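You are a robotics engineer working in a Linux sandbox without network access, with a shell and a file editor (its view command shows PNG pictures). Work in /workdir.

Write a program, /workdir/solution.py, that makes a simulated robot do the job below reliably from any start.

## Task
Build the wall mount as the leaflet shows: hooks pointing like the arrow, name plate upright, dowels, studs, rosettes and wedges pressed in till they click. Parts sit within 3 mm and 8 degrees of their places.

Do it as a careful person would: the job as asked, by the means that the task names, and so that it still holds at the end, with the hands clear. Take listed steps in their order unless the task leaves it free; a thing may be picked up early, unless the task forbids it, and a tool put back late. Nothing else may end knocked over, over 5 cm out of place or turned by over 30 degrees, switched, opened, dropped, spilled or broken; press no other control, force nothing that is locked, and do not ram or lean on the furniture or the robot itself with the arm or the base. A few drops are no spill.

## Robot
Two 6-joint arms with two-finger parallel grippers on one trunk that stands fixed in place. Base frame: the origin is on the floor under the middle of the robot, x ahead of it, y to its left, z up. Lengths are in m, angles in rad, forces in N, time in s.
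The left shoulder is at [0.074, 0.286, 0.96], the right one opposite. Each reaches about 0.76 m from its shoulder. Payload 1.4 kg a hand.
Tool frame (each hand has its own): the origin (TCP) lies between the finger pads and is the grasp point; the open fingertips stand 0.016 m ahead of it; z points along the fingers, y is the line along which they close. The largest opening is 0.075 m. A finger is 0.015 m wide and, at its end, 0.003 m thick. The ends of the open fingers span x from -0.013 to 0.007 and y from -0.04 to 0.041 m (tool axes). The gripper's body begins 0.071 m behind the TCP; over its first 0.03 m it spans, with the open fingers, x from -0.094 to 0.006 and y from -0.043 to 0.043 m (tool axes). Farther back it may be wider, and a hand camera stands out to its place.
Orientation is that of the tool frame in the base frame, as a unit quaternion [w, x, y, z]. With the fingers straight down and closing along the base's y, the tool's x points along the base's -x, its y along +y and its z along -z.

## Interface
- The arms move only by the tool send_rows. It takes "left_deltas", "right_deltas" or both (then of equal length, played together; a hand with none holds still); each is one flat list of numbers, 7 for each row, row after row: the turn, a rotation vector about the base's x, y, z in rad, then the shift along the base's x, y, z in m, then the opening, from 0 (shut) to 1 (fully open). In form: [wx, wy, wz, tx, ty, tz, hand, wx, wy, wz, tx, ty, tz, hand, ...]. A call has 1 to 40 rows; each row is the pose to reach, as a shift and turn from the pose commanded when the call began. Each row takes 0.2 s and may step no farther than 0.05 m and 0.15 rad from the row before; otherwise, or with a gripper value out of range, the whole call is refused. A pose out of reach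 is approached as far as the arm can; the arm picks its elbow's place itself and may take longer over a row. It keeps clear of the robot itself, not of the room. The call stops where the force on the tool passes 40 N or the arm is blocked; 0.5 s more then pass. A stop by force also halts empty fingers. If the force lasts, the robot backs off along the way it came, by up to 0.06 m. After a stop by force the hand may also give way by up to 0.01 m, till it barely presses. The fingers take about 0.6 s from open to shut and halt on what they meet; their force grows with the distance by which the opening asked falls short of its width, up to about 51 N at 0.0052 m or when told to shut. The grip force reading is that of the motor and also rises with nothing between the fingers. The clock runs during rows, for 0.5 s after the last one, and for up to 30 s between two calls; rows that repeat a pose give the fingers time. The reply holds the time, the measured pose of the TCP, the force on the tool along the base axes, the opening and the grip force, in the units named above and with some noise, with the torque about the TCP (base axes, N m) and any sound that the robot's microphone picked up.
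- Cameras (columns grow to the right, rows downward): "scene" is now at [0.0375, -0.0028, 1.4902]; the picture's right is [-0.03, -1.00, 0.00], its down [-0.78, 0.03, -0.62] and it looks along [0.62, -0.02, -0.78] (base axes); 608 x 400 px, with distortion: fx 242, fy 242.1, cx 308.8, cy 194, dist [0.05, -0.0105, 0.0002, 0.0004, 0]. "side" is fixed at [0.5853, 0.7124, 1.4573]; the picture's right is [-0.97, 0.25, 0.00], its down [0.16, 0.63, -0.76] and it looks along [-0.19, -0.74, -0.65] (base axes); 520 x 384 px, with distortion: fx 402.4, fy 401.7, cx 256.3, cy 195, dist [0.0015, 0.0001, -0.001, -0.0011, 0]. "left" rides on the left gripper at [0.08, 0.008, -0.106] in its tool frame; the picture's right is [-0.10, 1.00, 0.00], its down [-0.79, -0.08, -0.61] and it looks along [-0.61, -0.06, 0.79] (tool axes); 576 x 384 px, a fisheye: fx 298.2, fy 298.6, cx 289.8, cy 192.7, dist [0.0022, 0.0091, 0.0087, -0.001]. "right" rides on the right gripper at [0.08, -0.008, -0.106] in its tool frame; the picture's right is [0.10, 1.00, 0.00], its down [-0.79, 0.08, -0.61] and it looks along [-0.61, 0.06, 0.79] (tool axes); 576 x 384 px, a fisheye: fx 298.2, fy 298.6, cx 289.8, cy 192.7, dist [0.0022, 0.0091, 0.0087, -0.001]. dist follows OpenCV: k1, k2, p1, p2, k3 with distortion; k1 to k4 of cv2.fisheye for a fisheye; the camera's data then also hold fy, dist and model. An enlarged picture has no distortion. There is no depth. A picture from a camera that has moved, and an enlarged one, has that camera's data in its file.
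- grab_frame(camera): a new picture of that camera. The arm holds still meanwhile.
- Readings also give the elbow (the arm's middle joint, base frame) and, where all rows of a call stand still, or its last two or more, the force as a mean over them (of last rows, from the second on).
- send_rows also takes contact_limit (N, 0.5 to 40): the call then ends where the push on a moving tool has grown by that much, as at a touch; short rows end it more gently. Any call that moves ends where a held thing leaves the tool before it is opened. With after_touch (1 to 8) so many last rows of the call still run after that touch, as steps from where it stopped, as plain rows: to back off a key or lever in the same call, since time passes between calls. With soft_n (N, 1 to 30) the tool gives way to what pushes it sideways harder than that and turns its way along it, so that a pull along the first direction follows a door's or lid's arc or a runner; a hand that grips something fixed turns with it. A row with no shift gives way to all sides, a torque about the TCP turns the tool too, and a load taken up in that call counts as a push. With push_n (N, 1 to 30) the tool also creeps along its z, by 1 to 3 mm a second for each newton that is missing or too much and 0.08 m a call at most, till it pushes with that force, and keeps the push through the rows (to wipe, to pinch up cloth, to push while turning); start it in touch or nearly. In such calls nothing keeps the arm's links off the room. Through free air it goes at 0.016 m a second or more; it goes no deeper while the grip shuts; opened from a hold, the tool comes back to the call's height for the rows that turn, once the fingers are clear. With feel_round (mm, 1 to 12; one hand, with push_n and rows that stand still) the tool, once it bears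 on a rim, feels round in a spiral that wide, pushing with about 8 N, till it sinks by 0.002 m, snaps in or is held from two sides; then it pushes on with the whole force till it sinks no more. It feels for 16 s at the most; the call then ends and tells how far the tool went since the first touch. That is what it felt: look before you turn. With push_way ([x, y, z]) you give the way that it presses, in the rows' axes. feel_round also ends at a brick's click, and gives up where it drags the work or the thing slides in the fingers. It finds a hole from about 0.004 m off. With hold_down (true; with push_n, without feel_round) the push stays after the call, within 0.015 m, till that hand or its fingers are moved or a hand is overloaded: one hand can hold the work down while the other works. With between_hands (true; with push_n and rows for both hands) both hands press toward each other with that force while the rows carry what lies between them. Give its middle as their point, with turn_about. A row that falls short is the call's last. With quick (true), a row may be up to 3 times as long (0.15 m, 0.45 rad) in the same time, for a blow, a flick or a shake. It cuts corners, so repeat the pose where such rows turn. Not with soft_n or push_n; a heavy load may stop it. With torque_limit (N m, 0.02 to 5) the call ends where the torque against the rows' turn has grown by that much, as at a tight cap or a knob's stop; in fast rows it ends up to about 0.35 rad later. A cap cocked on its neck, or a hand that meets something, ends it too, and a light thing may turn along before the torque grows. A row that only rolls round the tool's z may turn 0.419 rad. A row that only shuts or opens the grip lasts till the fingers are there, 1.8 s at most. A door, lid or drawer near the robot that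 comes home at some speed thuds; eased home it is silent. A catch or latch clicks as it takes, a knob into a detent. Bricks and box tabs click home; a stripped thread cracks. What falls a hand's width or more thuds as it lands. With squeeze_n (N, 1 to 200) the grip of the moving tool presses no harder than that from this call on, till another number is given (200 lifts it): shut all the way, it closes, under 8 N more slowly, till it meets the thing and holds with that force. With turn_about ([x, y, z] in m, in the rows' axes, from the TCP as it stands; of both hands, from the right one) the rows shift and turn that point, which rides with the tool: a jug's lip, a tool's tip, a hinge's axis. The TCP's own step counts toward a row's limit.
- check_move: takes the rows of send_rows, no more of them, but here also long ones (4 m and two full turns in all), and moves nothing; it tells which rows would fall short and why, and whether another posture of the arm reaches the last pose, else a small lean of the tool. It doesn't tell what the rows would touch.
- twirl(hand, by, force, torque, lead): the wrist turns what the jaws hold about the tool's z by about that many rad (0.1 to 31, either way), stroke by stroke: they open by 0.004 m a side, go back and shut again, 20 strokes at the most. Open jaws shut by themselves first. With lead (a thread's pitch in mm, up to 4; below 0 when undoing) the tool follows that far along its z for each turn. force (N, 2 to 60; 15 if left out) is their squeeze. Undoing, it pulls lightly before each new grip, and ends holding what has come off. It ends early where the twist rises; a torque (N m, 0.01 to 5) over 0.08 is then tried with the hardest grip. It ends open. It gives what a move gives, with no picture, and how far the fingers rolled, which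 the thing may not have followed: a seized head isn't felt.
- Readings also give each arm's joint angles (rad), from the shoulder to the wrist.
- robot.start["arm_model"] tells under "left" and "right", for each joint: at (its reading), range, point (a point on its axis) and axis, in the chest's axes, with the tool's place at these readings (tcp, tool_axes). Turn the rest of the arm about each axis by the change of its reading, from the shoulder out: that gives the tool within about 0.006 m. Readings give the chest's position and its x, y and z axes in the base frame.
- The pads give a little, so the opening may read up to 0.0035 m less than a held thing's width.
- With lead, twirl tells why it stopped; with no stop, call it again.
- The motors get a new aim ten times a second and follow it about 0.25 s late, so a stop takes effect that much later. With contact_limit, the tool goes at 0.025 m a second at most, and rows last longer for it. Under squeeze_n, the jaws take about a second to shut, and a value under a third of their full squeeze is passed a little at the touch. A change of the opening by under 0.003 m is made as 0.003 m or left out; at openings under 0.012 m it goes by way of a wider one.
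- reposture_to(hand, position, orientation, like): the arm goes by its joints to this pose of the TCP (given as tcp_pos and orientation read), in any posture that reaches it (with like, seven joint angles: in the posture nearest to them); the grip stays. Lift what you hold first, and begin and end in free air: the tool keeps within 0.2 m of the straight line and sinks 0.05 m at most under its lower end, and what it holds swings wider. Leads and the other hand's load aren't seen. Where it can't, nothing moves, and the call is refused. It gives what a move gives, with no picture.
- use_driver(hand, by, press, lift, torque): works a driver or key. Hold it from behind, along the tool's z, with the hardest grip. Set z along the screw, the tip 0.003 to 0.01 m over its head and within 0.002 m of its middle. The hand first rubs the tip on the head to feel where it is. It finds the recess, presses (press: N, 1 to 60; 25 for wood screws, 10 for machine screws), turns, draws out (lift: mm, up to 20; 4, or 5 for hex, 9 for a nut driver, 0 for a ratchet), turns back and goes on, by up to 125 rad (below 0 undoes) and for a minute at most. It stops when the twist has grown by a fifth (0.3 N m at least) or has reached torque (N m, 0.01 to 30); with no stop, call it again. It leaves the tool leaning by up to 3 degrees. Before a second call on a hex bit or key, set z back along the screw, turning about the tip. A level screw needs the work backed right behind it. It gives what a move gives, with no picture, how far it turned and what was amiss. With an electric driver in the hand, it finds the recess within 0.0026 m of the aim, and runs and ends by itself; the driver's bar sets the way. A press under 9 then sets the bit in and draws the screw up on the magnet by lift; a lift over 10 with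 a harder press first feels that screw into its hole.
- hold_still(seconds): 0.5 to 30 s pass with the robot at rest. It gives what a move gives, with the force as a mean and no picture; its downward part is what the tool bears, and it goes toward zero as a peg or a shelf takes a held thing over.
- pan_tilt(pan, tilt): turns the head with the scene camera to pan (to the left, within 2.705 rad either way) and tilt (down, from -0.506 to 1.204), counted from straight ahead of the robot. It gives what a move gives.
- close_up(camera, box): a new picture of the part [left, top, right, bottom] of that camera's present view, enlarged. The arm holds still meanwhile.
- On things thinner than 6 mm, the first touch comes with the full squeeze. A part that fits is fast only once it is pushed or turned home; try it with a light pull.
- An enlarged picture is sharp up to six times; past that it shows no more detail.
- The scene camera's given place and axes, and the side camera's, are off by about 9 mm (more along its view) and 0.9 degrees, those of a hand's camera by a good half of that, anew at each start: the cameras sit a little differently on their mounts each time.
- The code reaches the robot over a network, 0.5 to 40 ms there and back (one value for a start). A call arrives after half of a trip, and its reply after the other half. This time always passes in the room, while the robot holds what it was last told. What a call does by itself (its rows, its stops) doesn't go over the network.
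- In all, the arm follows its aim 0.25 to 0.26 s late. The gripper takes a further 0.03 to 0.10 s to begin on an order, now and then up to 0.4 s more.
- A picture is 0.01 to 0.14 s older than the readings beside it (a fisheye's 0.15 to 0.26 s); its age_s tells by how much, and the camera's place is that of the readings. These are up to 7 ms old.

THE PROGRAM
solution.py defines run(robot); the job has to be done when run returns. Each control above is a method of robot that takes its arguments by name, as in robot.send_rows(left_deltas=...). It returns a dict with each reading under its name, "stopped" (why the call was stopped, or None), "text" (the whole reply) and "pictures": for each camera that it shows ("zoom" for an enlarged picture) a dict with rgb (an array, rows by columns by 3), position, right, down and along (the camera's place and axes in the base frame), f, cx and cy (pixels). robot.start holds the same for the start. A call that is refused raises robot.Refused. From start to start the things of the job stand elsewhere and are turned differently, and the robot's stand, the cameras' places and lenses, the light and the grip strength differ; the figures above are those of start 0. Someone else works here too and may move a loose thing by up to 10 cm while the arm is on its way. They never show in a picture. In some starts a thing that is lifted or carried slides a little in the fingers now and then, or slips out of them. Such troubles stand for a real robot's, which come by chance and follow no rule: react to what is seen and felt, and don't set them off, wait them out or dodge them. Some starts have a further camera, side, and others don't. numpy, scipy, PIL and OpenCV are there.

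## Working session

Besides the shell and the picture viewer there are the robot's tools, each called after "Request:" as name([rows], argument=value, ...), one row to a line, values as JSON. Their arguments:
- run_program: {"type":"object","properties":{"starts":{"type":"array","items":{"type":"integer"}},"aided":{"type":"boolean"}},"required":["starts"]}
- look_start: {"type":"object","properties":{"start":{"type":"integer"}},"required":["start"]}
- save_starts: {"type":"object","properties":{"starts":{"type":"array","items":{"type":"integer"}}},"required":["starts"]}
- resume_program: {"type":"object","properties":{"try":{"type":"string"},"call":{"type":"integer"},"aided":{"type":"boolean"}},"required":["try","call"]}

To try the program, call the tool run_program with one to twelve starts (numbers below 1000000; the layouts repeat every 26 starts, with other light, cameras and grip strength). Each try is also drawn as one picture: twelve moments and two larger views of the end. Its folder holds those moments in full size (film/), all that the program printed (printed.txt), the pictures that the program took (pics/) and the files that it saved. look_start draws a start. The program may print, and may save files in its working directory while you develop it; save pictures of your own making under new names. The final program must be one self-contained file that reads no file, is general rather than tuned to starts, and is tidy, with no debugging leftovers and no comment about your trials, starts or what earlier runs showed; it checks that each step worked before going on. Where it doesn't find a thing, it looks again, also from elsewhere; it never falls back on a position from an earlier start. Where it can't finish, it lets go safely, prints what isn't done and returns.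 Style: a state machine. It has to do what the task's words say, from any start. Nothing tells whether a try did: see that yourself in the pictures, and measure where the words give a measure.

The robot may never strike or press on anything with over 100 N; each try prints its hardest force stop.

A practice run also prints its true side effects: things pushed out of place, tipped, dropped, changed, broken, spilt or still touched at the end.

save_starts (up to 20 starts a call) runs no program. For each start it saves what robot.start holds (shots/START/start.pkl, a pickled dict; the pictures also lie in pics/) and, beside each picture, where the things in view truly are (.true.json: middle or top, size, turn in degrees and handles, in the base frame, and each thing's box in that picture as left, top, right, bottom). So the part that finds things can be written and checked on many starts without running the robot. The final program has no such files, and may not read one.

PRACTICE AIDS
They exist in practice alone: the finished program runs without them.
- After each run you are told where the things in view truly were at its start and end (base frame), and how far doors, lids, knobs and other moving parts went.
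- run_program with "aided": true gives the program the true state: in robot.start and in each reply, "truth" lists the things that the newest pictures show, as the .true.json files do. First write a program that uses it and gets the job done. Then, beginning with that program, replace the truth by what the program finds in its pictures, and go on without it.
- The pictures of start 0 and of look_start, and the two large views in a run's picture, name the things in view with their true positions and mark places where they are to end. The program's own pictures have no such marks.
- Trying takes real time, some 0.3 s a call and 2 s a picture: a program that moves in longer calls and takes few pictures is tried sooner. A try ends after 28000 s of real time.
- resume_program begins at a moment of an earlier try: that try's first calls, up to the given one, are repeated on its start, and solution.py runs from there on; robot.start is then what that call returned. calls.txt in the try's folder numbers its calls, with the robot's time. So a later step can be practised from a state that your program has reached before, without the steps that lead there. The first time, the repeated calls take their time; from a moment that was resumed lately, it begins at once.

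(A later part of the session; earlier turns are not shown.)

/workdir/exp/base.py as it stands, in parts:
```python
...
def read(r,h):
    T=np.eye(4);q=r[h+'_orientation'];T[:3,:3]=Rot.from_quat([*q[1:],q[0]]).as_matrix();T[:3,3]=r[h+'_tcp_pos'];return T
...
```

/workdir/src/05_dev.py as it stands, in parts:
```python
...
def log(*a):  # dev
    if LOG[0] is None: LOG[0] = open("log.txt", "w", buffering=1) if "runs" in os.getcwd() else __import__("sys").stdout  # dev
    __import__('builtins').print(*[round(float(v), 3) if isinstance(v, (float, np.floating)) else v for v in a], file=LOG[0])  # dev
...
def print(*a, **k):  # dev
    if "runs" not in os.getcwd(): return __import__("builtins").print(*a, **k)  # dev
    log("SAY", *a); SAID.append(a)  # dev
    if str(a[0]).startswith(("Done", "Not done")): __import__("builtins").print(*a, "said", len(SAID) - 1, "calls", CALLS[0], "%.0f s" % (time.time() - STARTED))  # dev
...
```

```bash
cd /workdir; cat src/46_grips.py src/58_planning.py
```

```text
# ---------------------------------------------------------------- grips and places

PAD = np.array([(7, 16), (-5, 16), (-28, -9), (7, -9)], np.float32)
PAD_SPOTS = np.array([(3.5, 12.5), (-2.5, 12.5), (1, 11), (0.5, 7), (-2, 2)]) * MM


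class Grips:
    """The ways to hold a kind of part: tool poses in the part's frame, their widths and their weakness, and
    how far back along the fingers the hand is clear of the part.

    Each pinch is the axis along which the fingers close, the width there, the corners of the faces that the pads
    may bear on, and the points on which to put the pads. Lengths are in millimetres.
    """

    def __init__(self, kind, pinches):
        found = []
        for axis, width, (low, high), anchors in pinches:
            face = box_corners(*[np.arange(a, b + 0.1, 0.7) for a, b in zip(low, high)]) * MM
            face = face[::len(face) // 1500 + 1]
            for anchor, angle, (x, z) in itertools.product(anchors, np.arange(-180, 180, 5) * DEG, PAD_SPOTS):
                along = rotation(axis * angle) @ -(EX if axis[2] else EZ)
                T = pose(np.array(anchor) * MM, np.column_stack([np.cross(axis, along), axis, along])) @ pose((-x, 0, -z))
                hold = self.hold(apply(inverse(T), face)[:, ::2] / MM)
                skin = apply(inverse(T), kind.shape.skin)
                if hold > 2.5 and self.fits(skin, width * MM):
                    nearest = skin[np.abs(skin[:, 0]) < 0.012, 2].min()
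                    weakness = 1.5 * max(1 - hold / 13, 0) ** 2 + 0.6 * abs(axis[2])
                    found.append((T, width * MM, weakness, TIP - nearest + 0.01))
        self.poses, self.widths, self.weakness, self.retreats = map(np.array, zip(*found))

    @staticmethod
    def hold(face):
        """How far the face stretches over the pad, leaving out the pad's border."""
        normals = unit(np.roll(PAD, -1, 0) - PAD) @ [(0, 1), (-1, 0)]
        covered = face[(face @ normals.T - (PAD * normals).sum(1) > 1.5).all(1)]
        return np.linalg.norm(np.ptp(covered, axis=0)) if len(covered) else 0.0

    @staticmethod
    def fits(skin, width):
        """Whether the gripper can come in along its fingers without touching the part."""
        x, y, z = skin.T
        far, thick = (np.interp(-z, -FINGER[:, 0], FINGER[:, column]) for column in (1, 2))
        beside = (np.abs(y) > width / 2 + 0.3 * MM) & (np.abs(y) < width / 2 + thick + 0.01)
        beside &= (z < TIP + 2 * MM) & (x < FINGER_EDGE + 2 * MM) & (x > far - 3 * MM)
        return not (beside | ((z < -0.05) & (x < 0.02)) | ((z < -0.09) & (x < 0.11))).any()


def along_z(*heights):
    return [(0, 0, z) for z in heights]


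def end_on(length, x, y):
    """The pinches that hold a part by its two ends."""
    return [(way * EZ, length, ((-x, -y, length / 2), (x, y, length / 2)), along_z(length / 2)) for way in (1, -1)]


PINCHES = {
    DOWEL: [(EY, 12, ((0, 0, 1.5), (0, 0, 32.5)), along_z(17, 23, 29)), end_on(34, 3, 3)[0]],
    BATTEN: [(EY, 40, ((-45, 0, 0), (45, 0, 14)), [(x, 0, z) for x in (-15, 0, 15) for z in (7, 10)]),
             (EX, 49.2, ((0, -10, 0), (0, 10, 14)), [(0, y, z) for y in (-2.5, 0, 2.5) for z in (9, 12)])],
    PLATE: [(way * EX, 32, ((0, -30, 0), (0, 30, 9)), [(0, y, z) for y in (-8, 8) for z in (5, 7.5)])
            for way in (1, -1)],
    STUD: [(EY, 14, ((0, 0, 19), (0, 0, 27)), along_z(21, 23, 25)), *end_on(30, 2, 2)],
    ROSETTE: [(EY, 28, ((0, 0, 11), (0, 0, 20)), along_z(13.5, 15.5, 17.5)), *end_on(26, 2, 2)],
    HOOK: [pinch for way in (1, -1) for pinch in (
        (way * EY, 19, ((-12, 0, 0), (12, 0, 68)), along_z(35, 48, 59)),
        (way * EX, 24, ((0, -9.5, 0), (0, 9.5, 49)), along_z(24, 33)),
        (way * EX, 40, ((8, -9.5, 58), (8, 9.5, 62)), [(8, 0, 58)]))],
    WEDGE: [(EY, 18, ((-3.5, 0, 11), (3.5, 0, 36)), [(0, 0, 22), (0, 0, 31), (-1.5, 0, 33), (-3, 0, 33)]),
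            (EX, 7, ((0, -9, 11), (0, 9, 36)), along_z(22, 30)), *end_on(36, 2, 8)]}


@functools.lru_cache(maxsize=None)
def grips_of(kind):
    return Grips(kind, PINCHES[kind])


def also_askew(grips):
    """These grips, and the same with the fingers leaning to either side: the pads then hold a flat part by two edges."""
    turns = [nudged(np.eye(4), np.r_[0, 0, 0, EX * angle * DEG], EZ * 0.012) for angle in (0, -12, 12)]
    return SimpleNamespace(poses=np.vstack([grips.poses @ turn for turn in turns]), retreats=np.tile(grips.retreats, 3),
                           widths=np.add.outer((0, MM, MM), grips.widths).ravel(),
                           weakness=np.add.outer((0, 1.5, 1.5), grips.weakness).ravel())


def is_round(kind):
    return kind.rests[0].period == 0


def lies_level(part):
    """Whether a part stands on its foot or lies flat on a side."""
    return np.abs(part.pose[2, :3]).max() > 0.995 or is_round(part.kind) and abs(part.pose[2, 2]) < 0.1


def alike(kind, T):
    """The poses in which the part would fill the same space as at T, as far as they matter for a grip."""
    spins = [0] if kind in (PLATE, HOOK) else [0, np.pi]
    if is_round(kind) and abs(T[2, 2]) > 0.97:
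        spins = np.arange(24) * np.pi / 12
    elif is_round(kind):
        T = T @ flat_pose(0, 0, 0, np.arctan2(T[2, 1], T[2, 0]))
    poses = [T @ flat_pose(0, 0, 0, spin) for spin in spins]
    if kind in (DOWEL, BATTEN):
        poses += [U @ pose(2 * kind.shape.middle, rotation(EY * np.pi)) for U in poses]
    return np.array(poses)


def turned_over(kind, T):
    """The poses that may be mistaken for T from afar, since the part fills much the same box in them."""
    level = unit(T[:3, np.abs(T[2, :3]).argmin()] * (1, 1, 0))
    axes = [EZ, level, np.cross(EZ, level)] if kind in (STUD, ROSETTE, HOOK, WEDGE) else []
    return [nudged(T, np.r_[0, 0, 0, axis * np.pi], apply(T, kind.shape.middle)) for axis in axes]


class Place:
    """Where a part belongs: its pose there, how far it slides in from above, and whether it clicks.

    Its guides are the kind of part through which it goes, and then the kind along which it slides.
    """

    def __init__(self, kind, x, y, z, travel, clicks=False, guides=()):
        self.kind, self.pose, self.travel, self.clicks, self.guides = kind, flat_pose(x, y, z), travel, clicks, guides

    def mouth(self, height):
        """The pose at that height over the one in which the part begins to enter; in a slot, that is farther back."""
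        behind = {HOOK: 1.5 * MM, WEDGE: 0.7 * MM + max(height - 3 * MM, 0) / 2}.get(self.kind, 0)
        return shifted(self.pose, (-behind, 0, self.travel + height))

    @property
    def last_rim(self):
        """The part's height below which it has passed the mouths of all its holes."""
        return BOARD if self.kind is STUD else self.pose[2, 3] + self.travel

    def nearest(self, T):
        """Of the poses that fill the same space as T, the one that is turned most like this place."""
        poses = alike(self.kind, T)
        best = poses[apart(poses, self.pose)[1].argmin()]
        return best @ flat_pose(0, 0, 0, -yaw_of(best)) if is_round(self.kind) else best

    def holding(self, T):
        """The pose of a part that is seen in this place at T; a flat one has play, and the others only their height."""
        if self.kind in (BATTEN, PLATE):
            return self.nearest(T)
        return shifted(self.pose, EZ * max(self.nearest(T)[2, 3] - self.pose[2, 3], 0))

    def takes(self, T):
        """Whether a part at T is in this place, though maybe not yet all the way down."""
        step = difference(self.nearest(T), self.pose)
        spots = np.c_[STUD_HOLES, (0, 0)] if self.kind is PLATE else np.zeros((1, 3))
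        aside = np.linalg.norm((apply(self.nearest(T), spots) - apply(self.pose, spots))[:, :2], axis=1).max()
        return (aside < (1.5 if self.kind is PLATE else 3) * MM and -3 * MM < step[2] < max(self.travel - 2 * MM, 2 * MM)
                and np.linalg.norm(step[3:]) < (7 if step[2] < 2 * MM else 14) * DEG)


SLOTS = [(x, y) for x in (0.041, -0.041) for y in (0.075, -0.075)]
# The leaflet's steps. Within a step, far places come before near ones, whose parts would be in the hand's way.
STAGES = [[Place(DOWEL, x, y, 6 * MM, 13 * MM, True) for x, y in DOWEL_HOLES[:2]],
          [Place(DOWEL, x, y, 6 * MM, 13 * MM, True) for x, y in DOWEL_HOLES[2:]],
          [Place(BATTEN, 0, y, BOARD, 21 * MM) for y in (0.075, -0.075)],
          [Place(PLATE, 0, 0, BOARD, 0)],
          [Place(STUD, x, y, 9 * MM, 19 * MM, True, [PLATE]) for x, y in STUD_HOLES],
          [Place(ROSETTE, x, y, 8 * MM, 11 * MM, True) for x, y in ROSETTE_HOLES],
          [Place(HOOK, x + 3.4 * MM, y, BOARD, 14 * MM, guides=[BATTEN]) for x, y in SLOTS[:2]],
          [Place(HOOK, x + 3.4 * MM, y, BOARD, 14 * MM, guides=[BATTEN]) for x, y in SLOTS[2:]],
          [Place(WEDGE, x - 12.5 * MM, y, BOARD, 14 * MM, True, [BATTEN, HOOK]) for x, y in SLOTS]]
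PLACES = [place for stage in STAGES for place in stage]
# ---------------------------------------------------------------- planning

# From roomy to tight: the play of each open finger, the room at its side in mm, the room below it, and the cost.
ROOMS = ((7 * MM, 4, 2.5 * MM, 0.0), (4.5 * MM, 2, 1.5 * MM, 0.35), (2.5 * MM, 1, 0.7 * MM, 1.1),
         (2 * MM, 0, 0.0, 4.0))
# How unsure it is to put a part down in each of its rests for a new grip; None where that isn't done.
UNSURE = {DOWEL: (0.3, 0.5), BATTEN: (0.2, None, None), PLATE: (0.2, 0.6, None), STUD: (None, 0.8, 0.8),
          ROSETTE: (0.3, 0.3, 0.6, 0.6), HOOK: (0.2, 0.3, 0.3, 0.3, None, None), WEDGE: (0.9, 0.3, None, None)}

# A part is let go this far over the ground if the fingers reach below it.
DROP_HEIGHT = 6 * MM

Station = namedtuple("Station", "pose tool play place")
Transfer = namedtuple("Transfer", "arm part width retreat source target cost")


class Surroundings:
    """The things that a hand has to keep clear of, and the tool poses at which something has gone wrong."""

    def __init__(self, relief, failures=()):
        self.relief, self.failures = relief, failures
        self.grown = [relief.grown(side) for _, side, _, _ in ROOMS]

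    def room(self, tools, widths, retreats):
        """For each tool pose, the first of ROOMS that it has, also on its way back; len(ROOMS) if none."""
        def clear(chosen, k, points, shares):
            for share in shares:
                poses = (tools[chosen] @ pose(np.outer(retreats[chosen], -EZ * share))).astype(np.float32)
                chosen = chosen[self.grown[k].clearance(apply(poses, points)) > ROOMS[k][2]]
            return chosen

        found = np.full(len(tools), len(ROOMS))
        for width in np.unique(widths):
            chosen = np.flatnonzero((widths == width) & (self.grown[0].clearance(wrist_points(tools)) > 0))
            for k in reversed(range(len(ROOMS))):
                gap = round((width + 2 * ROOMS[k][0]) / MM)
                chosen = clear(chosen, k, finger_points(gap, round(width / MM)), (0, 0.5, 1))
                if k >= 2:
                    chosen = clear(chosen, 0 if k == 2 else k, body_points(gap + (6 if k == 2 else 0)), (0, 1))
                found[chosen] = k
        return found

    def drawbacks(self, tools, points):
        """What it costs at each tool pose that the camera doesn't see these points, or that it has failed before."""
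        costs = 1 - self.relief.openness(tools[:, :3] @ CAMERA, points[::len(points) // 9 + 1])
        for failure in self.failures:
            near = np.flatnonzero(np.linalg.norm(tools[:, :3, 3] - failure[:3, 3], axis=1) < 0.03)
            if len(near):
                far, turn = apart(tools[near], failure)
                costs[near] += 1.5 * np.exp(-(far / 0.015) ** 2 - (turn / 0.3) ** 2)
        return costs

    def free_spots(self, radius, count, highest):
        """Level spots up to that height with that much room around them, roomiest first, as (x, y, z)."""
        heights = self.relief.heights[::2, ::2]
        level = (cv2.dilate(heights, None) - cv2.erode(heights, None) < MM) & (heights < highest + MM)
        x, y = np.moveaxis(np.moveaxis(np.indices(heights.shape), 0, -1) * 2 * MM + Relief.CORNER, -1, 0)
        level &= (x > MAT[0]) & (x < MAT[1]) & (np.abs(y) < MAT[2] + 0.1)
        room = cv2.distanceTransform(level.astype(np.uint8), cv2.DIST_L2, 3) * 2 * MM
        merit = np.where(room > radius, np.minimum(room, radius + 0.02) - 0.04 * np.hypot(x + 0.1, y) + 1, 0)
        spots = []
        while len(spots) < count and merit.max() > 0:
            best = np.unravel_index(merit.argmax(), merit.shape)
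            spots.append((x[best], y[best], heights[best]))
            merit[np.hypot(x - x[best], y - y[best]) < 0.06] = 0
        return spots


def strain(arm, tools):
    """The cost of each tool pose for an arm: infinite out of reach, and rising toward the joints' limits."""
    margin = arm.margin(tools)
    return np.where(margin > 0.06, 0.5 * np.maximum(1 - margin / 0.4, 0) ** 2 + 5 * np.maximum(0.18 - margin, 0), np.inf)


class Stop:
    """A pose of a part, with what it costs each arm to hold it there in each grip."""

    def __init__(self, kind, grips, T, arms, toll=0.0, place=None, rise=0.02, floor=TABLE):
        poses = alike(kind, T)
        self.kind, self.pose, self.toll, self.place, self.grips = kind, T, toll, place, grips
        up = poses[:, 2, :3]
        level = (np.abs(up @ grips.poses[:, :3, 1].T) < 0.52) & (up @ grips.poses[:, :3, 2].T < -0.4)
        which, self.grip = np.nonzero(level)
        self.poses = poses[which]
        self.tools = self.poses @ grips.poses[self.grip]
        self.keep((self.tools[:, 2, :3] @ GRIPPER_CORNERS.T).min(1) + self.tools[:, 2, 3] > floor + 0.7 * MM)
        self.costs = np.array([np.maximum(strain(arm, self.tools), strain(arm, shifted(self.tools, EZ * rise)))
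                               for arm in arms]) + 0.3 * (1 - self.tools[:, 2, 2] ** 2) * (2 if place else 1)
        self.rooms = None
        self.tabulate()

    def keep(self, chosen):
        self.grip, self.poses, self.tools = self.grip[chosen], self.poses[chosen], self.tools[chosen]

    def tabulate(self):
        reached = np.isfinite(self.costs).any(0)
        self.keep(reached)
        self.costs = self.costs[:, reached]
        self.rooms = None if self.rooms is None else self.rooms[reached]
        self.table = np.full((len(self.costs), len(self.grips.poses)), np.inf, np.float32)
        for row, costs in zip(self.table, self.costs):
            np.minimum.at(row, self.grip, costs)

    def check(self, surroundings):
        """Adds what the things around cost; until then, the costs are hopeful."""
        self.rooms = surroundings.room(self.tools, self.grips.widths[self.grip], self.grips.retreats[self.grip])
        self.costs = self.costs + np.array([room[3] for room in ROOMS] + [np.inf])[self.rooms]
        self.tabulate()
        self.costs += 0.6 * surroundings.drawbacks(self.tools, apply(self.pose, self.kind.shape.skin))
        self.tabulate()

    def station(self, arm_index, grip):
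        best = np.where(self.grip == grip, self.costs[arm_index], np.inf).argmin()
        return Station(self.poses[best], self.tools[best], ROOMS[self.rooms[best]][0], self.place)


def stops_between(kind, grips, arms, surroundings, on_board=True, drop=0.0):
    """The poses in which a part may be let go, so far over the ground, to be taken anew; a pale one would hardly
    show on the board."""
    highest = BOARD if on_board and kind.colour != "pale" else 0
    stops = [Stop(kind, grips, T, arms, 0.4, floor=T[2, 3]) for T in kind.seats
             if surroundings.relief.clearance(apply(T, kind.shape.skin)) > -MM]
    for rest, toll in zip(kind.rests, UNSURE[kind]):
        if toll is not None:
            radius = np.linalg.norm(apply(rest.pose, kind.shape.corners)[:, :2], axis=1).max()
            for spot in surroundings.free_spots(min(radius, 0.045) + 8 * MM, 12, highest):
                for yaw in np.arange(0, max(rest.period, 0.1) - 0.01, np.pi / 6):
                    T = flat_pose(*spot, yaw) @ rest.pose
                    if surroundings.grown[0].clearance(apply(T, kind.shape.skin)) > -MM:
                        stops.append(Stop(kind, grips, shifted(T, EZ * drop), arms, toll, floor=spot[2]))
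    return stops


def stops_at(places, grips, arms):
    """The poses in which a part may be let go at these places; short of home, it has to be pressed afterwards."""
    return [Stop(place.kind, grips, shifted(place.pose, EZ * short), arms, 0.8 * (short > 0) + short * 90, place,
                 place.travel + 5 * MM - short)
            for place in places for short in np.arange(0, place.travel - 4 * MM if place.clicks else MM, 3 * MM)]


def cheapest_route(start, stops, goals, surroundings, most):
    """The cost and the legs (arm's index, grip, stop, next stop) of the best way to a goal in so many legs at most."""
    weakness, nodes = start.grips.weakness + 1, [start, *stops, *goals]
    tolls = np.array([node.toll for node in nodes], np.float32)
    tables = np.array([node.table for node in nodes]).reshape(len(nodes), -1)
    while True:
        left = np.where(np.arange(len(nodes)) > len(stops), tolls, np.inf)
        choices = []
        for _ in range(most):
            ahead = np.flatnonzero(np.isfinite(left))
            onward = tables[ahead] + left[ahead, None]
            totals = tables + (onward.min(0, initial=np.inf) + np.tile(weakness, 2)).astype(np.float32)
            choices.append((totals.argmin(1), ahead[onward.argmin(0)] if len(ahead) else None))
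            left = np.where(np.arange(len(nodes)) > len(stops), tolls, totals.min(1) + tolls)
        if not np.isfinite(left[0]):
            return np.inf, []
        legs, visited = [], [0]
        for holds, targets in reversed(choices):
            if visited[-1] <= len(stops):
                hold = holds[visited[-1]]
                legs.append((*divmod(hold, len(weakness)), nodes[visited[-1]], nodes[targets[hold]]))
                visited.append(targets[hold])
        unchecked = [k for k in set(visited) if nodes[k].rooms is None]
        if not unchecked:
            return left[0], legs
        for k in unchecked:
            nodes[k].check(surroundings)
            tables[k] = nodes[k].table.ravel()


def plan_transfer(part, places, arms, surroundings, most):
    """The first leg of the best way to bring a part to one of the places, or off the board if none are given."""
    kind, grips, sunk = part.kind, grips_of(part.kind), -surroundings.relief.grown(-1).clearance(part.skin)
    if kind in (BATTEN, PLATE) and not lies_level(part):
        grips = also_askew(grips)
    start = Stop(kind, grips, shifted(part.pose, EZ * sunk * (MM < sunk < 3.5 * MM)), arms)
    start.check(surroundings)
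    if not len(start.tools):
        return None
    stops = stops_between(kind, grips, arms, surroundings) if most > 1 and places else []
    goals = stops_at(places, grips, arms) if places else stops_between(kind, grips, arms, surroundings, on_board=False)
    cost, legs = cheapest_route(start, stops, goals, surroundings, most)
    if not legs and most > 1 and not lies_level(part):
        cost, legs = cheapest_route(start, [], stops_between(kind, grips, arms, surroundings, False, DROP_HEIGHT), surroundings, 1)
        cost += 9
    if not legs:
        return None
    log("route", kind.name, cost, [(int(a), (t.pose[:3, 3] / MM).round().tolist(), round(float(t.pose[2, 2]), 1)) for a, _, _, t in legs])  # dev
    arm, grip, source, target = legs[0]
    return Transfer(arms[arm], part, grips.widths[grip], grips.retreats[grip],
                    source.station(arm, grip), target.station(arm, grip), cost)


def plan_release(transfer, held, places, surroundings):
    """Where to let go of a part that lies in the tool frame at held: at one of the places, else on a free spot."""
    kind, arms = transfer.part.kind, [transfer.arm]
    grips = SimpleNamespace(poses=inverse(held)[None], widths=np.array([transfer.width]),
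                            retreats=np.array([transfer.retreat]))
    for drop in (None, 0.0, DROP_HEIGHT):
        stops = stops_at(places, grips, arms) if drop is None else stops_between(kind, grips, arms, surroundings, drop=drop)
        stops = [stop for stop in stops if len(stop.tools)]
        for stop in stops:
            stop.check(surroundings)
        best = min(stops, key=lambda stop: stop.toll + stop.table.min(), default=None)
        if best and len(best.tools):
            return best.station(0, 0)
    return None


def cheapest_pose(arms, tools, costs):
    """The arm and the tool pose with the least of these costs; None if all are infinite."""
    arm, best = np.unravel_index(costs.argmin(), costs.shape)
    return (arms[arm], tools[best]) if np.isfinite(costs[arm, best]) else None


def plan_look(part, arms, surroundings):
    """The arm and the tool pose from which its camera sees a part best; None if there is none."""
    yaws, tilts, backs = box_corners(np.arange(-150, 151, 15) * DEG, np.arange(-20, 61, 10) * DEG, (0.075, 0.11, 0.15)).T
    tools = np.array([tool_pose(part.middle, yaw, tilt) @ pose((-0.015, 0, -back))
                      for yaw, tilt, back in zip(yaws, tilts, backs)])
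    costs = np.array([strain(arm, tools) for arm in arms]) + tilts ** 2 + 6 * backs
    clear = np.minimum(*map(surroundings.grown[0].clearance, (apply(tools, hand_points(FULL_GAP)), wrist_points(tools))))
    return cheapest_pose(arms, tools, np.where(clear > 0.015, costs + 2 * surroundings.drawbacks(tools, part.skin), np.inf))


def plan_touch(spot, gap, arms, surroundings, stroke=np.zeros(3)):
    """The arm and the tool pose with which a fingertip bears on a spot and can go on by the stroke; None if none can.

    With a gap, the fingers stand one behind the other along x, and the farther one bears.
    """
    tools = []
    for yaw, tilt, lean in itertools.product(np.arange(-150, 151, 15), np.arange(-30, 51, 5), np.arange(-45, 46, 5)):
        T = tool_pose((0, 0, 0), yaw * DEG, tilt * DEG) @ pose(R=rotation(EX * lean * DEG))
        if T[2, 2] < -0.6 and (not gap or abs(yaw) == 90):
            sides = gap / 2 + np.array([0, 3 * MM]) if gap else np.array([-3, 3]) * MM
            corners = apply(T, box_corners((FINGER[0, 1], FINGER_EDGE), sides * np.sign(T[0, 1] + 1e-9), [TIP]))
            lowness = np.exp((corners[:, 2].min() - corners[:, 2]) / MM)
            tools.append(shifted(T, spot - np.average(corners, 0, lowness)))
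    tools = np.array(tools)
    ways = [shifted(tools, by) for by in (0, stroke / 2, stroke, EZ * 0.02)]
    costs = np.array([np.max([strain(arm, way) for way in ways], axis=0) for arm in arms])
    costs += 2 * (1 - tools[:, 2, 2] ** 2) + 0.1 * (tools[:, 0, 0] + 1) + 0.3 * surroundings.drawbacks(tools, spot[None])
    fingers, body = finger_points(round(gap / MM), round(gap / MM)), body_points(round(gap / MM))
    tolls = np.full(len(tools), np.inf)
    for grown, (_, _, below, toll) in reversed(list(zip(surroundings.grown, ROOMS))):
        clear = [np.minimum(grown.clearance(apply(way, fingers)), surroundings.grown[0].clearance(apply(way, body)))
                 for way in ways[:3 if stroke.any() else 1]]
        tolls[np.min(clear, axis=0) > below] = toll
    return cheapest_pose(arms, tools, costs + tolls)


def plan_drag(part, arms, surroundings):
    """The arm, the tool pose and the stroke with which a fingertip drags a part into the open; None if none can."""
    skin, relief = part.skin, surroundings.relief
    top = skin[(skin[:, 2] - np.linalg.norm((skin - part.middle)[:, :2], axis=1)).argmax()]
    crowding = Relief(cv2.GaussianBlur(np.maximum(relief.heights - np.float32(skin[:, 2].min()), 0), (0, 0), 25))
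    least = min(relief.clearance(skin), 0) - 1.5 * MM
    strokes = [stroke for length in (0.02, 0.04) for stroke in drum(0, 0, length, [0])
               if relief.clearance(skin + np.linspace(stroke / 8, stroke, 8)[:, None]).min() > least
               and part.middle[0] + stroke[0] > min(MAT[0], part.middle[0] - MM)]
    strokes.sort(key=lambda stroke: crowding.at(top + stroke) + 0.02 * np.linalg.norm((top + stroke)[:2] - (-0.12, 0)))
    for stroke in strokes[:4]:
        found = plan_touch(top, 0.0, arms, surroundings, stroke)
        if found:
            return *found, stroke
    return None
```

```bash
cd /workdir; cat src/45_gripper.py src/05_dev.py; sed -n 1,81p src/40_tray.py; cat ed.py
```

```text
# ---------------------------------------------------------------- the gripper, in the tool frame

# Cuts through a finger: z, its far edge's x, and its thickness. The edge on the camera's side is straight.
FINGER = np.array([(16, -5, 3), (-12.6, -31, 7.3), (-38, -56, 18), (-48, -73, 22), (-54, -95, 25),
                   (-72, -95, 28)]) * MM
FINGER_EDGE = 7 * MM
TIP = 16 * MM
CAMERA = np.array([0.08, 0, -0.106, 1])
WRIST = np.array([-0.044, 0, -0.1663, 1])


@functools.lru_cache(maxsize=None)
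def gripper_shape(gap_mm):
    """The fingers and the body, as far as the hand's own camera sees them."""
    shape = Shape(1)
    for side in (-1, 1):
        for cuts in zip(FINGER, FINGER[1:]):
            shape.solids.append(Solid([(x, side * (gap_mm * MM / 2 + y), z) for z, far, thick in cuts
                                       for x in (far, FINGER_EDGE) for y in (0, thick)]))
    shape.solids.append(Solid(box_corners((-0.094, 0.008), (-0.046, 0.046), (-0.101, -0.06))))
    return shape


def finger_outline(view, gap):
    """The fingers' contours against the room, for a view whose pose is given in the tool frame."""
    strokes = [((7, 3.2, 11), (7, 7.3, -12.6), 16, EY), ((7, 7.3, -12.6), (7, 18.8, -40), 20, EY),
               ((6, 0.8, 16), (6, 2.2, 16), 8, EZ)]
    if gap > 0.05:
        strokes.append(((-14.8, 0, 5), (-37.9, 0, -30), 12, -EY))
    points, outs = [], []
    for mirror, (a, b, count, away) in itertools.product(((1, 1, 1), (1, -1, 1)), strokes):
        a, b = ((np.array(end) * MM + EY * gap / 2) * mirror for end in (a, b))
        points.append(a + (np.arange(count)[:, None] + 0.5) / count * (b - a))
        out = unit(np.cross(b - a, points[-1] - view.eye))
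        outs.append(out * np.sign(out @ (away * mirror))[:, None])
    points, outs = np.vstack(points), np.vstack(outs)
    keep = view.holds(view.project(points))
    return Outline(points[keep], outs[keep], np.ones(keep.sum(), bool), -np.ones(keep.sum()))


def find_mount(views, gaps):
    """The camera's true pose in the tool frame, from the empty fingers in its pictures; and the fit's support."""
    told = views[0].pose
    line, light = finger_outline(views[0], gaps[0]), np.log(views[0].blurred(1.5).sum(2) + 0.01)

    def contrast(step):
        outside, inside = (sample(light, views[0].project(line.points + line.out * by, nudged(told, step)))
                           for by in (2 * MM, -2 * MM))
        return np.tanh(outside - inside).mean()

    prior = np.repeat([6 * MM, 0.3 * DEG], 3)
    x, _ = search(contrast, prior)
    for reach in (6, 3, 2):
        for view in views:
            view.pose = nudged(told, x)
        matches = [EdgeMatch(v, finger_outline(v, gap), reach * v.focal[0] / 400) for v, gap in zip(views, gaps)]
        x, _, weights = fit_edges(matches, lambda m, step: m.view.project(m.line.points, nudged(told, step)),
                                  prior, np.geomspace(1.0, 0.4, 6), x)
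    return nudged(told, x), weights.mean()


@functools.lru_cache(maxsize=None)
def finger_points(gap_mm, shut_mm):
    """Points on the fingers' lower parts at this gap, and on their tips when shut to the other one."""
    points = []
    for k, z in enumerate(np.r_[16:-12:-2.5, -12:-39:-3.25] * MM):
        far, thick = (np.interp(-z, -FINGER[:, 0], FINGER[:, column]) for column in (1, 2))
        across = np.linspace(far, FINGER_EDGE, 2 if k % 2 else int((FINGER_EDGE - far) / (6 * MM if k else 3 * MM)) + 2)
        inside = [0] + [(shut_mm - gap_mm) * MM / 2] * (k < 5) + [thick / 2] * (k > 8)
        points += [box_corners(across, [thick], [z]), box_corners(across if k == 0 else across[[0, -1]], inside, [z])]
    points = np.vstack(points) + EY * gap_mm * MM / 2
    return np.vstack([points, points * (1, -1, 1)]).astype(np.float32)


@functools.lru_cache(maxsize=None)
def body_points(gap_mm):
    """Points on the rest of the hand: the fingers' roots, the housing, the camera on its stalk, and the wrist."""
    half = gap_mm * MM / 2
    roots = [(x, side * (half + thick), z) for z, far, thick in FINGER[2:] for x in (far, FINGER_EDGE) for side in (-1, 1)]
    camera = [(x, y, z) for x, z in ((0.067, -0.112), (0.088, -0.096), (0.104, -0.117), (0.083, -0.133))
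              for y in (-0.023, 0.023)]
    pieces = ((np.vstack([roots, box_corners((-0.096, 0.009), (-0.047, 0.047), (-0.1, -0.06))]), 13),
              (box_corners((0.0, 0.08), (-0.012, 0.012), (-0.116, -0.096)), 14), (camera, 12),
              (drum(-0.044, 0, 0.034, (-0.2, -0.1)), 22))
    return np.vstack([Solid(corners).skin(spacing * MM) for corners, spacing in pieces]).astype(np.float32)


def hand_points(gap):
    return np.vstack([finger_points(round(gap / MM), round(gap / MM))[::3], body_points(round(gap / MM))])


def wrist_points(tools):
    """Points under the wrist's motor, which stands out forward however the hand is rolled."""
    along = tools[..., :3, 2]
    middle = tools[..., :3, :] @ WRIST + 0.06 * unit(EX - along[..., :1] * along)
    return middle[..., None, :] + np.vstack([drum(0, 0, 0.05, [-0.015]), drum(0, 0, 0.025, [-0.042])[::2]])


GRIPPER_CORNERS = Solid(np.vstack([finger_points(20, 20), body_points(20)])).corners
import pickle, time, os  # dev
np.set_printoptions(precision=3, suppress=True, linewidth=220)  # dev
LOG = [None]  # dev
def log(*a):  # dev
    if LOG[0] is None: LOG[0] = open("log.txt", "w", buffering=1) if "runs" in os.getcwd() else __import__("sys").stdout  # dev
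    __import__('builtins').print(*[round(float(v), 3) if isinstance(v, (float, np.floating)) else v for v in a], file=LOG[0])  # dev
def short(d): return "[%s | %s]" % (" ".join("%.1f" % v for v in d[:3] * 1000), " ".join("%.1f" % v for v in d[3:] / DEG))  # dev
CALLS = [0]; TRUTH = [None]; FAULTS = np.random.default_rng(); DROP = [False]  # dev
def inject(rig, arm, poses):  # dev
    """Practice only: lets the part fall somewhere along a carry, as a slip would."""  # dev
    wanted, DROP[0] = DROP[0], False  # dev
    if not wanted or not os.path.exists("/workdir/inject.txt") or FAULTS.random() > float(open("/workdir/inject.txt").read()): return False  # dev
    k = min(int(FAULTS.uniform(0.3, 0.95) * len(poses)), len(poses) - 3, 37); log("INJECT at row", k, "of", len(poses))  # dev
    steps = difference(np.array(poses[:k + 2]), arm.commanded)  # dev
    rig.call("send_rows", **{arm.hand + "_deltas": np.c_[steps[:, 3:], steps[:, :3], np.r_[np.zeros(k), [min(1, arm.gap / FULL_GAP + .15)] * 2]].ravel().tolist()})  # dev
    arm.commanded = arm.read; rig.set_gap(arm, 0); return True  # dev
def trace(control, arguments, rig):  # dev
    CALLS[0] += 1; r = rig.reply  # dev
    if r.get("truth") and arguments.get("camera") == "scene" and control == "grab_frame": TRUTH[0] = r["truth"]  # dev
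    if control in ("grab_frame", "close_up"): return log("  #%d" % CALLS[0], control, arguments["camera"])  # dev
    extra = [l for l in r["text"].split("\n") if not l.startswith(("left", "right", "chest", "head", "clock", "truth", "stops so far"))]  # dev
    for a in rig.arms:  # dev
        rows = arguments.get(a.hand + "_deltas")  # dev
        if rows: log("  #%d t%.0f" % (CALLS[0], r["clock"]), a.hand, len(rows) // 7, {k: (np.round(v, 2).tolist()) for k, v in arguments.items() if "deltas" not in k} or "", "at", (a.pose_at(a.q)[:3, 3] * 1000).round(1), "F", r[a.hand + "_wrist_force"], "gap %.1f/%.0f" % (a.gap * 1000, r[a.hand + "_grip_force"]), *[e[:150] for e in extra[:2]])  # dev
STARTED = time.time()  # dev
SAID = []  # dev
def print(*a, **k):  # dev
    if "runs" not in os.getcwd(): return __import__("builtins").print(*a, **k)  # dev
    log("SAY", *a); SAID.append(a)  # dev
    if str(a[0]).startswith(("Done", "Not done")): __import__("builtins").print(*a, "said", len(SAID) - 1, "calls", CALLS[0], "%.0f s" % (time.time() - STARTED))  # dev
BEFORE = {}  # dev
def give_up(job, kind):  # dev
    limit = float(open("/workdir/limit.txt").read()) if os.path.exists("/workdir/limit.txt") else 99  # dev
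    if job.setbacks - BEFORE.setdefault(kind, job.setbacks) < limit: return False  # dev
    log("GIVE UP", kind.name); STAGES[:] = [s for s in STAGES if s[0].kind is not kind and kind not in s[0].guides]; return True  # dev
def lean(T): return "%+.0f/%.0f" % (np.arccos(-T[2, 2]) / DEG * np.sign(-T[2, 0] + 1e-9), np.arctan2(-T[0, 1], T[1, 1]) / DEG)  # dev
def snap(tag, view, items, scale=None, others=()):  # dev
    if "runs" not in os.getcwd(): return  # dev
    os.makedirs("dbg", exist_ok=True)  # dev
    scale = scale or (2 if view.fisheye else 1)  # dev
    im = cv2.resize(view.rgb, None, fx=scale, fy=scale, interpolation=cv2.INTER_CUBIC)  # dev
    for s, T in items:  # dev
        for u in view.project(outline(view, s, T, others).points):  # dev
            cv2.circle(im, (int((u[0] + .5) * scale * 16 - 8), int((u[1] + .5) * scale * 16 - 8)), 16, (0, 255, 0), -1, cv2.LINE_AA, 4)  # dev
    cv2.imwrite("dbg/%04d_%s.jpg" % (CALLS[0], tag), im[:, :, ::-1], [cv2.IMWRITE_JPEG_QUALITY, 85])  # dev
    if tag != "stock":  # dev
        names = {id(k.shape): k.name for k in KINDS} | {id(TRAY): "tray", id(LEAFLET): "leaflet"}  # dev
        named = lambda L: [(names.get(id(s)) or round(float(np.abs(s.corners[:, 1]).min() * 2000)), T) for s, T in L]  # dev
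        with open("fits.pkl", "ab") as f: pickle.dump(dict(call=CALLS[0], tag=tag, shot=view.shot, pose=view.pose, items=named(items), others=named(others)), f)  # dev
class Keeper(pickle.Pickler):  # dev
    def persistent_id(self, o):  # dev
        if isinstance(o, Kind): return ("kind", KINDS.index(o))  # dev
        if isinstance(o, Place): return ("place", PLACES.index(o))  # dev
        if isinstance(o, Arm): return ("arm", HANDS.index(o.hand))  # dev
        if isinstance(o, Part): return ("part", id(o), KINDS.index(o.kind), o.pose, o.place and PLACES.index(o.place), o.home, o.seen_closely, o.doubtful)  # dev
def checkpoint(job, state):  # dev
    if "runs" not in os.getcwd() or job.bench is None: return  # dev
    b = job.bench; tr = job.transfer and tuple(job.transfer._replace(source=tuple(job.transfer.source), target=tuple(job.transfer.target)))  # dev
    d = dict(state=state.name, call=CALLS[0], parts=b.parts, failures=b.failures, doubts=b.doubts, truth=TRUTH[0], leaflet=b.leaflet[0][1], head=job.rig.head.pose, shot=job.rig.head.picture, clicked=job.rig.clicked,  # dev
             arms=[{k: v for k, v in a.__dict__.items() if k != "linkage"} for a in job.rig.arms], arm=job.arm, part=job.part, transfer=tr, target=job.target and tuple(job.target), held=job.held, tries=dict(job.tries), setbacks=job.setbacks)  # dev
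    with open("states.pkl", "ab") as f: Keeper(f).dump(d)  # dev
def load_state(job, folder, call, state=None):  # dev
    made = {}  # dev
    class Loader(pickle.Unpickler):  # dev
        def persistent_load(self, p):  # dev
            if p[0] == "part":  # dev
                part = made.setdefault(p[1], Part(KINDS[p[2]], p[3])); part.pose, part.place, part.home, part.seen_closely = p[3], None if p[4] is None else PLACES[p[4]], p[5], p[6]; part.doubtful = len(p) > 7 and p[7]  # dev
                return part  # dev
            return {"kind": KINDS, "place": PLACES, "arm": job.rig.arms}[p[0]][p[1]]  # dev
    with open(folder + "/states.pkl", "rb") as f:  # dev
        while True:  # dev
            made.clear(); d = Loader(f).load()  # dev
            if d["call"] == call and state in (None, d["state"]): break  # dev
    for a, k in zip(job.rig.arms, d["arms"]):  # dev
        a.__dict__.update(k)  # dev
        if len(a.errors) == 15: a.errors = Arm.USUAL.copy(); q = a.q; a.q, T = a.sightings.pop(); a.learn(a.base @ T); a.learn(a.base @ T); a.q = q  # dev
    job.rig.head = View({**d["shot"], "rgb": np.zeros((400, 608, 3), np.uint8)}); job.rig.head.pose = d["head"]; job.rig.clicked = d["clicked"]  # dev
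    job.bench = Bench(job.rig.arms[0].base, d["leaflet"]); job.bench.parts, job.bench.failures, job.bench.doubts, TRUTH[0] = d["parts"], d["failures"], d.get("doubts", []), d.get("truth")  # dev
    t = d["transfer"]; job.transfer = t and Transfer(*t[:4], Station(*t[4]), Station(*t[5]), *t[6:])  # dev
    job.arm, job.part, job.target, job.held, job.tries, job.setbacks = d["arm"], d["part"], d["target"] and Station(*d["target"]), d["held"], Counter(d.get("tries", {})), d.get("setbacks", 0)  # dev
    CALLS[0] = call  # dev
    return State[d["state"]]  # dev
def resumed(job, state):  # dev
    if not os.path.exists("/workdir/resume.txt"): return state  # dev
    folder, call, *name = open("/workdir/resume.txt").read().split(); os.remove("/workdir/resume.txt")  # dev
    return load_state(job, "/workdir/runs/" + folder, int(call), *name)  # dev
def inspect(job):  # dev
    if job.held is not None or job.bench is None or os.path.exists("/workdir/noinspect.txt"): return  # dev
    for arm in job.rig.arms:  # dev
        view = job.look_from(arm, (-0.02, 0.06, 0.15), 0, 10)  # dev
        for part in job.bench.parts:  # dev
            if part.place and part.middle[1] * arm.side > -0.01 and job.shows(view, part):  # dev
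                s, T = fit_at_rest(part, job.rig.look_closely(arm, view, part), job.hiding(view, part), [view]); log("   final", part.kind.name, short(difference(T, part.place.pose)), s)  # dev
# ---------------------------------------------------------------- the tray
# The work frame lies on the mat under the middle of the board, with x along the arrow.

TABLE = -11 * MM
BOARD = 19 * MM
MAT = (-0.2, 0.12, 0.42)
TABLE_TOP = (-0.24, 0.3, 0.61)
WALL = -0.635
ARROW = np.array([(52, -22.7), (84.6, 0), (52, 22.7)]) * MM
DOWEL_HOLES = [(x, y) for x in (0.079, -0.079) for y in (0.075, -0.075)]
STUD_HOLES = [(0, 0.031), (0, -0.031)]
ROSETTE_HOLES = [(0, 0.135), (0, -0.135)]
HOOK_FRAMES = [(x, y) for x in (0.015, -0.115) for y in (0.315, 0.38)]
DOWEL_RACK = [(-0.145 + 0.07 * k, -0.312) for k in range(4)]
WEDGE_RACK = [(-0.145 + 0.07 * k, -0.378) for k in range(4)]
STUD_HOLDERS = [(-0.158, 0.09), (-0.158, -0.09)]
ROSETTE_HOLDERS = [(-0.158, 0.155), (-0.158, -0.155)]


def make_tray():
    tray = Shape(4 * MM)

    def block(x, y, length, width, height, T=np.eye(4)):
        tray.add_prism(rectangle(x, y, length * MM, width * MM), 0, height * MM, T, top_only=True, bright=1)

    tray.add_prism(rectangle((MAT[0] + MAT[1]) / 2, 0, MAT[1] - MAT[0], 2 * MAT[2]), TABLE, 0, top_only=True)
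    corners = np.array([(-95, -150), (0, -190), (95, -150), (95, 150), (0, 190), (-95, 150)]) * MM
    tray.add_prism(corners, 0, BOARD, top_only=True, bright=1)
    tray.add_rim(ARROW, BOARD)
    for a, b in zip(corners, np.roll(corners, -1, 0)):
        edge = flat_pose(*(a + b) / 2, 0, np.arctan2(*(b - a)[::-1]))
        block(0, -5.7 * MM, 79.2 if a[0] == b[0] else 35, 9.2, 7.6, edge)
    for places, diameter in ((DOWEL_HOLES + ROSETTE_HOLES, 12.65), (STUD_HOLES, 6.6)):
        for x, y in places:
            tray.add_hole(x, y, BOARD, diameter * MM)
    for places, side, height, diameter in ((ROSETTE_HOLDERS, 35.6, 13, 14.1), (STUD_HOLDERS, 23.6, 20, 8)):
        for x, y in places:
            block(x, y, side, side, height)
            tray.add_hole(x, y, height * MM, diameter * MM)
    for x, y in HOOK_FRAMES:
        tray.add_frame(rectangle(x, y, 41.6 * MM, 36.6 * MM), rectangle(x, y, 26.4 * MM, 21.5 * MM), 12 * MM)
    block(-0.04, DOWEL_RACK[0][1], 239.7, 29.7, 14)
    block(-0.04, WEDGE_RACK[0][1], 234.6, 35.3, 14)
    for x, y in DOWEL_RACK:
        tray.add_hole(x, y, 14 * MM, 13.85 * MM)
    tray.mouths += [box_corners(x + np.array([-4.4, 4.4]) * MM, y + np.array([-9.8, 9.8]) * MM, [14 * MM])
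                    for x, y in WEDGE_RACK]
    return tray


TRAY = make_tray()
LEAFLET = Shape(10 * MM)
LEAFLET.add_prism([(-0.008, 0), (0.2, 0), (0.142, 0.28)], -0.22, 0.22, pose(R=rotation(EX * np.pi / 2)))


def tray_likeness(view, others=()):
    """A function that tells for a camera pose how well wood and mat lie where the picture has them."""
    spots = np.stack(np.meshgrid(np.arange(MAT[0] + 0.005, MAT[1], 0.008),
                                 np.arange(0.005 - MAT[2], MAT[2], 0.008), [0.5 * MM]), -1).reshape(-1, 3)
    spots = spots[view.holds(view.project(spots), 15)]
    for shape, T in others:
        spots = spots[~shape.hides(apply(inverse(T), view.eye), apply(inverse(T), spots), 6 * MM)]
    wood = TRAY.hides(view.eye, spots, 0)
    weights = np.where(wood, 1 / max(wood.sum(), 1), -1 / max((~wood).sum(), 1))
    red, _, blue = np.moveaxis(view.blurred(1.5) ** (1 / 2.2), 2, 0)
    warmth = cv2.GaussianBlur(np.tanh(((red - blue) / (red + blue + 0.08) + 0.12) * 8), (0, 0), 2)
    return lambda camera: sample(warmth, view.project(spots, camera)) @ weights


def find_leaflet(view):
    """The pose of the leaflet's stand behind the mat, by its white border against the table."""
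    along, up = np.linspace(-0.19, 0.19, 20), np.linspace(0.02, 0.12, 6)
    border = np.vstack([np.c_[along * 0, along], np.c_[up, up * 0 + 0.205], np.c_[up, up * 0 - 0.205]])
    outward = np.repeat([(-1, 0), (0, 1), (0, -1)], (20, 6, 6), axis=0) * 7 * MM
    inside, outside = ((border + side * outward) @ [(0.47, 0, 0.88), (0, 1, 0)] for side in (-1, 1))
    light = np.log(view.blurred(0.7).sum(2) + 0.01)
    x, y, yaw = box_corners(np.arange(0.11, 0.32, 0.005), np.arange(-0.25, 0.25, 0.007), np.arange(-24, 25, 2) * DEG).T
    poses = pose(np.c_[x, y, x * 0 + TABLE], rotation(np.outer(yaw, EZ)))
    steps = (sample(light, view.project(apply(some, inside))) - sample(light, view.project(apply(some, outside)))
             for some in np.array_split(poses, 20))
    return poses[np.concatenate([np.tanh(step * 4).mean(1) for step in steps]).argmax()]
import re
def sub(f,a,b,n=1):
    f='/workdir/src/'+f if '/' not in f else '/workdir/'+f
    t=open(f).read(); assert t.count(a)>=1,(f,a); open(f,'w').write(t.replace(a,b) if n==0 else t.replace(a,b,n))
def fn(f,name,new):
    """Replaces the def (or class) of that name."""
    f='/workdir/src/'+f;L=open(f).read().split('\n')
    i=[k for k,l in enumerate(L) if re.match(r'\s*(def|class) %s\b'%name,l)];assert len(i)==1,(f,name,i);i=i[0]
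    ind=len(L[i])-len(L[i].lstrip());j=i+1
    while j<len(L) and (not L[j].strip() or len(L[j])-len(L[j].lstrip())>ind): j+=1
    while not L[j-1].strip(): j-=1
    new=new.strip('\n').split('\n') if new.strip() else []
    if not new:
        while j<len(L) and not L[j].strip(): j+=1
    open(f,'w').write('\n'.join(L[:i]+new+L[j:]))
```

```bash
cd /workdir; cat > exp/lags.py <<'E'
import glob,re,numpy as np
L=[]
for f in glob.glob('runs/01[89]_start*/log.txt'):
    lines=open(f).read().split('\n')
    for i,l in enumerate(lines):
        if l.startswith('     lag'):
            v=[float(x) for x in re.findall(r'-?\d+\.\d',l)]
            prev=lines[i-1]
            stop='stop' in prev.split('gap')[-1].lower()
            L.append((np.linalg.norm(v[:3]),np.linalg.norm(v[3:]),stop,f,i,prev))
A=np.array([(a,b,c) for a,b,c,*_ in L])
print(len(A),A[:,2].sum())
print(np.percentile(A[A[:,2]==0,0],[50,90,99,99.5,99.9]))
for r in sorted([l for l in L if not l[2]],key=lambda l:-l[0])[:25]: print('%.1f %.1f'%r[:2],r[3][5:16],r[4],r[5][:200])
E
python3 exp/lags.py
```

```text
4255 32.0
[ 1.53622915  2.80891438 30.09442918 47.96579756 50.52284006]
51.7 0.9 019_start53 2458   #985 t1388 right 10 {'contact_limit': 15} at [-172.9 -379.6   85.1] F [-0.6, -0.8, 1.3] gap 31.7/0
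51.3 1.1 019_start53 2453   #983 t1385 right 10 {'contact_limit': 15} at [-172.9 -378.5   84.8] F [-0.1, -0.5, 0.7] gap 31.7/0
50.9 0.6 019_start53 2150   #859 t1256 right 10 {'contact_limit': 15} at [-171.9 -378.8   84.8] F [-0.4, -0.4, 0.9] gap 31.7/0
50.7 0.7 019_start53 2365   #947 t1349 right 10 {'contact_limit': 15} at [-172.  -378.3   83.7] F [0.2, 0.1, 1.1] gap 31.7/0
50.5 0.7 019_start53 2145   #857 t1253 right 10 {'contact_limit': 15} at [-171.9 -379.3   84.4] F [-1.2, 0.2, 0.0] gap 31.7/0
50.5 0.6 019_start53 2370   #949 t1352 right 10 {'contact_limit': 15} at [-171.8 -378.6   84.2] F [-0.9, -0.8, 0.2] gap 31.7/0
50.2 0.5 019_start53 2238   #895 t1293 right 10 {'contact_limit': 15} at [-170.7 -378.1   84. ] F [-0.9, 0.3, 1.2] gap 31.7/0
50.0 0.2 019_start53 2189   #875 t1272 right 10 {'contact_limit': 15} at [-171.6 -379.9   83.5] F [-1.5, 0.2, 0.1] gap 31.7/0
50.0 0.3 019_start53 2282   #913 t1311 right 10 {'contact_limit': 15} at [-171.8 -378.6   83.5] F [-0.1, 0.3, 0.2] gap 31.7/0
49.9 0.3 019_start53 2018   #805 t1198 right 10 {'contact_limit': 15} at [-169.4 -377.9   83.3] F [-0.9, 0.6, -0.3] gap 31.7/0
49.6 0.4 019_start53 2233   #893 t1290 right 10 {'contact_limit': 15} at [-170.3 -378.4   83.6] F [-1.3, -0.1, 0.4] gap 31.7/0
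49.6 0.5 019_start53 2101   #839 t1234 right 10 {'contact_limit': 15} at [-170.7 -379.7   83.3] F [-0.2, -0.2, 0.5] gap 31.7/0
49.5 0.4 019_start53 2277   #911 t1308 right 10 {'contact_limit': 15} at [-171.3 -378.8   83.3] F [-1.4, -0.4, 0.4] gap 31.7/0
49.5 0.2 019_start53 2194   #877 t1274 right 10 {'contact_limit': 15} at [-170.6 -379.1   83.9] F [-1.6, 0.2, -0.1] gap 31.7/0
49.3 0.5 019_start53 2106   #841 t1237 right 10 {'contact_limit': 15} at [-169.8 -379.6   83.2] F [-0.8, 0.4, 0.3] gap 31.7/0
49.2 0.1 019_start53 2541   #1019 t1421 right 10 {'contact_limit': 15} at [-170.3 -379.    83. ] F [-0.2, 0.5, -0.1] gap 31.7/0
49.0 0.1 019_start53 2546   #1021 t1424 right 10 {'contact_limit': 15} at [-170.1 -379.1   83.3] F [-0.2, -0.7, 0.3] gap 31.7/0
48.9 0.6 019_start53 2414   #967 t1370 right 10 {'contact_limit': 15} at [-168.8 -377.9   83.2] F [-1.2, 0.7, 0.3] gap 31.7/0
48.9 0.6 019_start53 2013   #803 t1195 right 10 {'contact_limit': 15} at [-168.5 -378.8   82.7] F [-0.7, 0.2, -0.7] gap 31.7/0
48.7 0.3 019_start53 2409   #965 t1367 right 10 {'contact_limit': 15} at [-169.5 -379.6   82.9] F [-0.3, 0.6, 0.2] gap 31.7/0
48.6 0.4 019_start53 2497   #1001 t1403 right 10 {'contact_limit': 15} at [-169.4 -378.1   83. ] F [0.0, -0.2, -0.1] gap 31.7/0
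48.4 0.3 019_start53 2502   #1003 t1406 right 10 {'contact_limit': 15} at [-169.1 -379.4   82.9] F [-1.8, 0.6, 0.7] gap 31.7/0
44.3 0.7 019_start53 2140   #855 t1252 right 9 {'contact_limit': 15} at [-172.6 -379.8   85.3] F [0.5, 0.8, 1.6] gap 31.7/0
44.1 0.6 019_start53 2492   #999 t1401 right 9 {'contact_limit': 15} at [-172.9 -378.6   84.9] F [-0.5, -0.6, 0.2] gap 31.7/0
43.9 0.6 019_start53 2448   #981 t1383 right 9 {'contact_limit': 15} at [-172.9 -378.5   84.8] F [-0.4, 0.3, 0.2] gap 31.7/0
```

```bash
cd /workdir; cat >> exp/lags.py <<'E'
print()
for r in sorted([l for l in L if not l[2] and '53' not in l[3]],key=lambda l:-l[0])[:14]: print('%.1f %.1f'%r[:2],r[3][5:16],r[4],r[5][:200])
E
python3 exp/lags.py | tail -15
```

```text
8.3 1.7 018_start66 1072   #425 t620 left 10 {'contact_limit': 12} at [  1.5 136.8  49.3] F [0.7, 4.5, 7.4] gap 26.1/58
7.9 1.4 018_start66 1049   #416 t611 left 11 {'contact_limit': 12} at [  0.8 137.5  48.7] F [0.8, 4.0, 6.9] gap 26.1/58
7.6 1.6 019_start62 1060   #418 t599 left 16  at [-149.8   92.3   75.6] F [0.4, 0.3, 1.4] gap 12.5/57
7.5 0.5 019_start55 168   #64 t106 right 12 {'contact_limit': 12} at [ 79.2 -75.9  49.4] F [-2.2, -2.5, 9.1] gap 10.5/52
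7.4 0.5 019_start59 992   #388 t593 right 10 {'contact_limit': 12} at [   1.  -137.9   48.7] F [-2.6, -1.1, 9.4] gap 26.4/59
7.3 1.1 019_start62 1288   #507 t714 left 15  at [-152.1   90.1   76.3] F [-0.2, -0.1, 0.7] gap 12.2/58
7.2 0.4 018_start61 173   #66 t100 right 11 {'contact_limit': 12} at [ 72.8 -74.3  49.9] F [-5.6, -2.1, 9.3] gap 10.6/51
6.9 0.4 019_start59 294   #117 t188 right 15  at [-184.2 -257.2  117. ] F [-0.7, -0.2, -0.4] gap 25.5/0
6.9 1.2 018_start58 536   #219 t318 right 12 {'contact_limit': 12} at [-90.7  77.5  52. ] F [-0.9, -0.8, 3.1] gap 10.5/59
6.2 0.4 019_start59 1377   #547 t811 right 23  at [-181.1    3.3  145.8] F [-1.2, -0.8, 0.6] gap 33.3/0
6.2 0.4 019_start57 1133   #453 t666 left 11 {'contact_limit': 12} at [  -6.1 -133.3   45.7] F [-1.4, 2.1, 7.6] gap 26.3/57
6.1 0.3 018_start97 732   #289 t416 left 16 {'contact_limit': 12} at [-1.  29.1 55.3] F [0.9, -0.2, 8.3] gap 12.4/53
6.0 0.8 018_start66 1026   #407 t602 left 10 {'contact_limit': 12} at [ -0.2 137.2  48.9] F [-1.2, 4.3, 6.4] gap 26.1/58
6.0 0.5 019_start57 168   #64 t105 right 12 {'contact_limit': 12} at [ 71.6 -79.9  48.4] F [-5.1, -3.0, 5.3] gap 10.4/57
```

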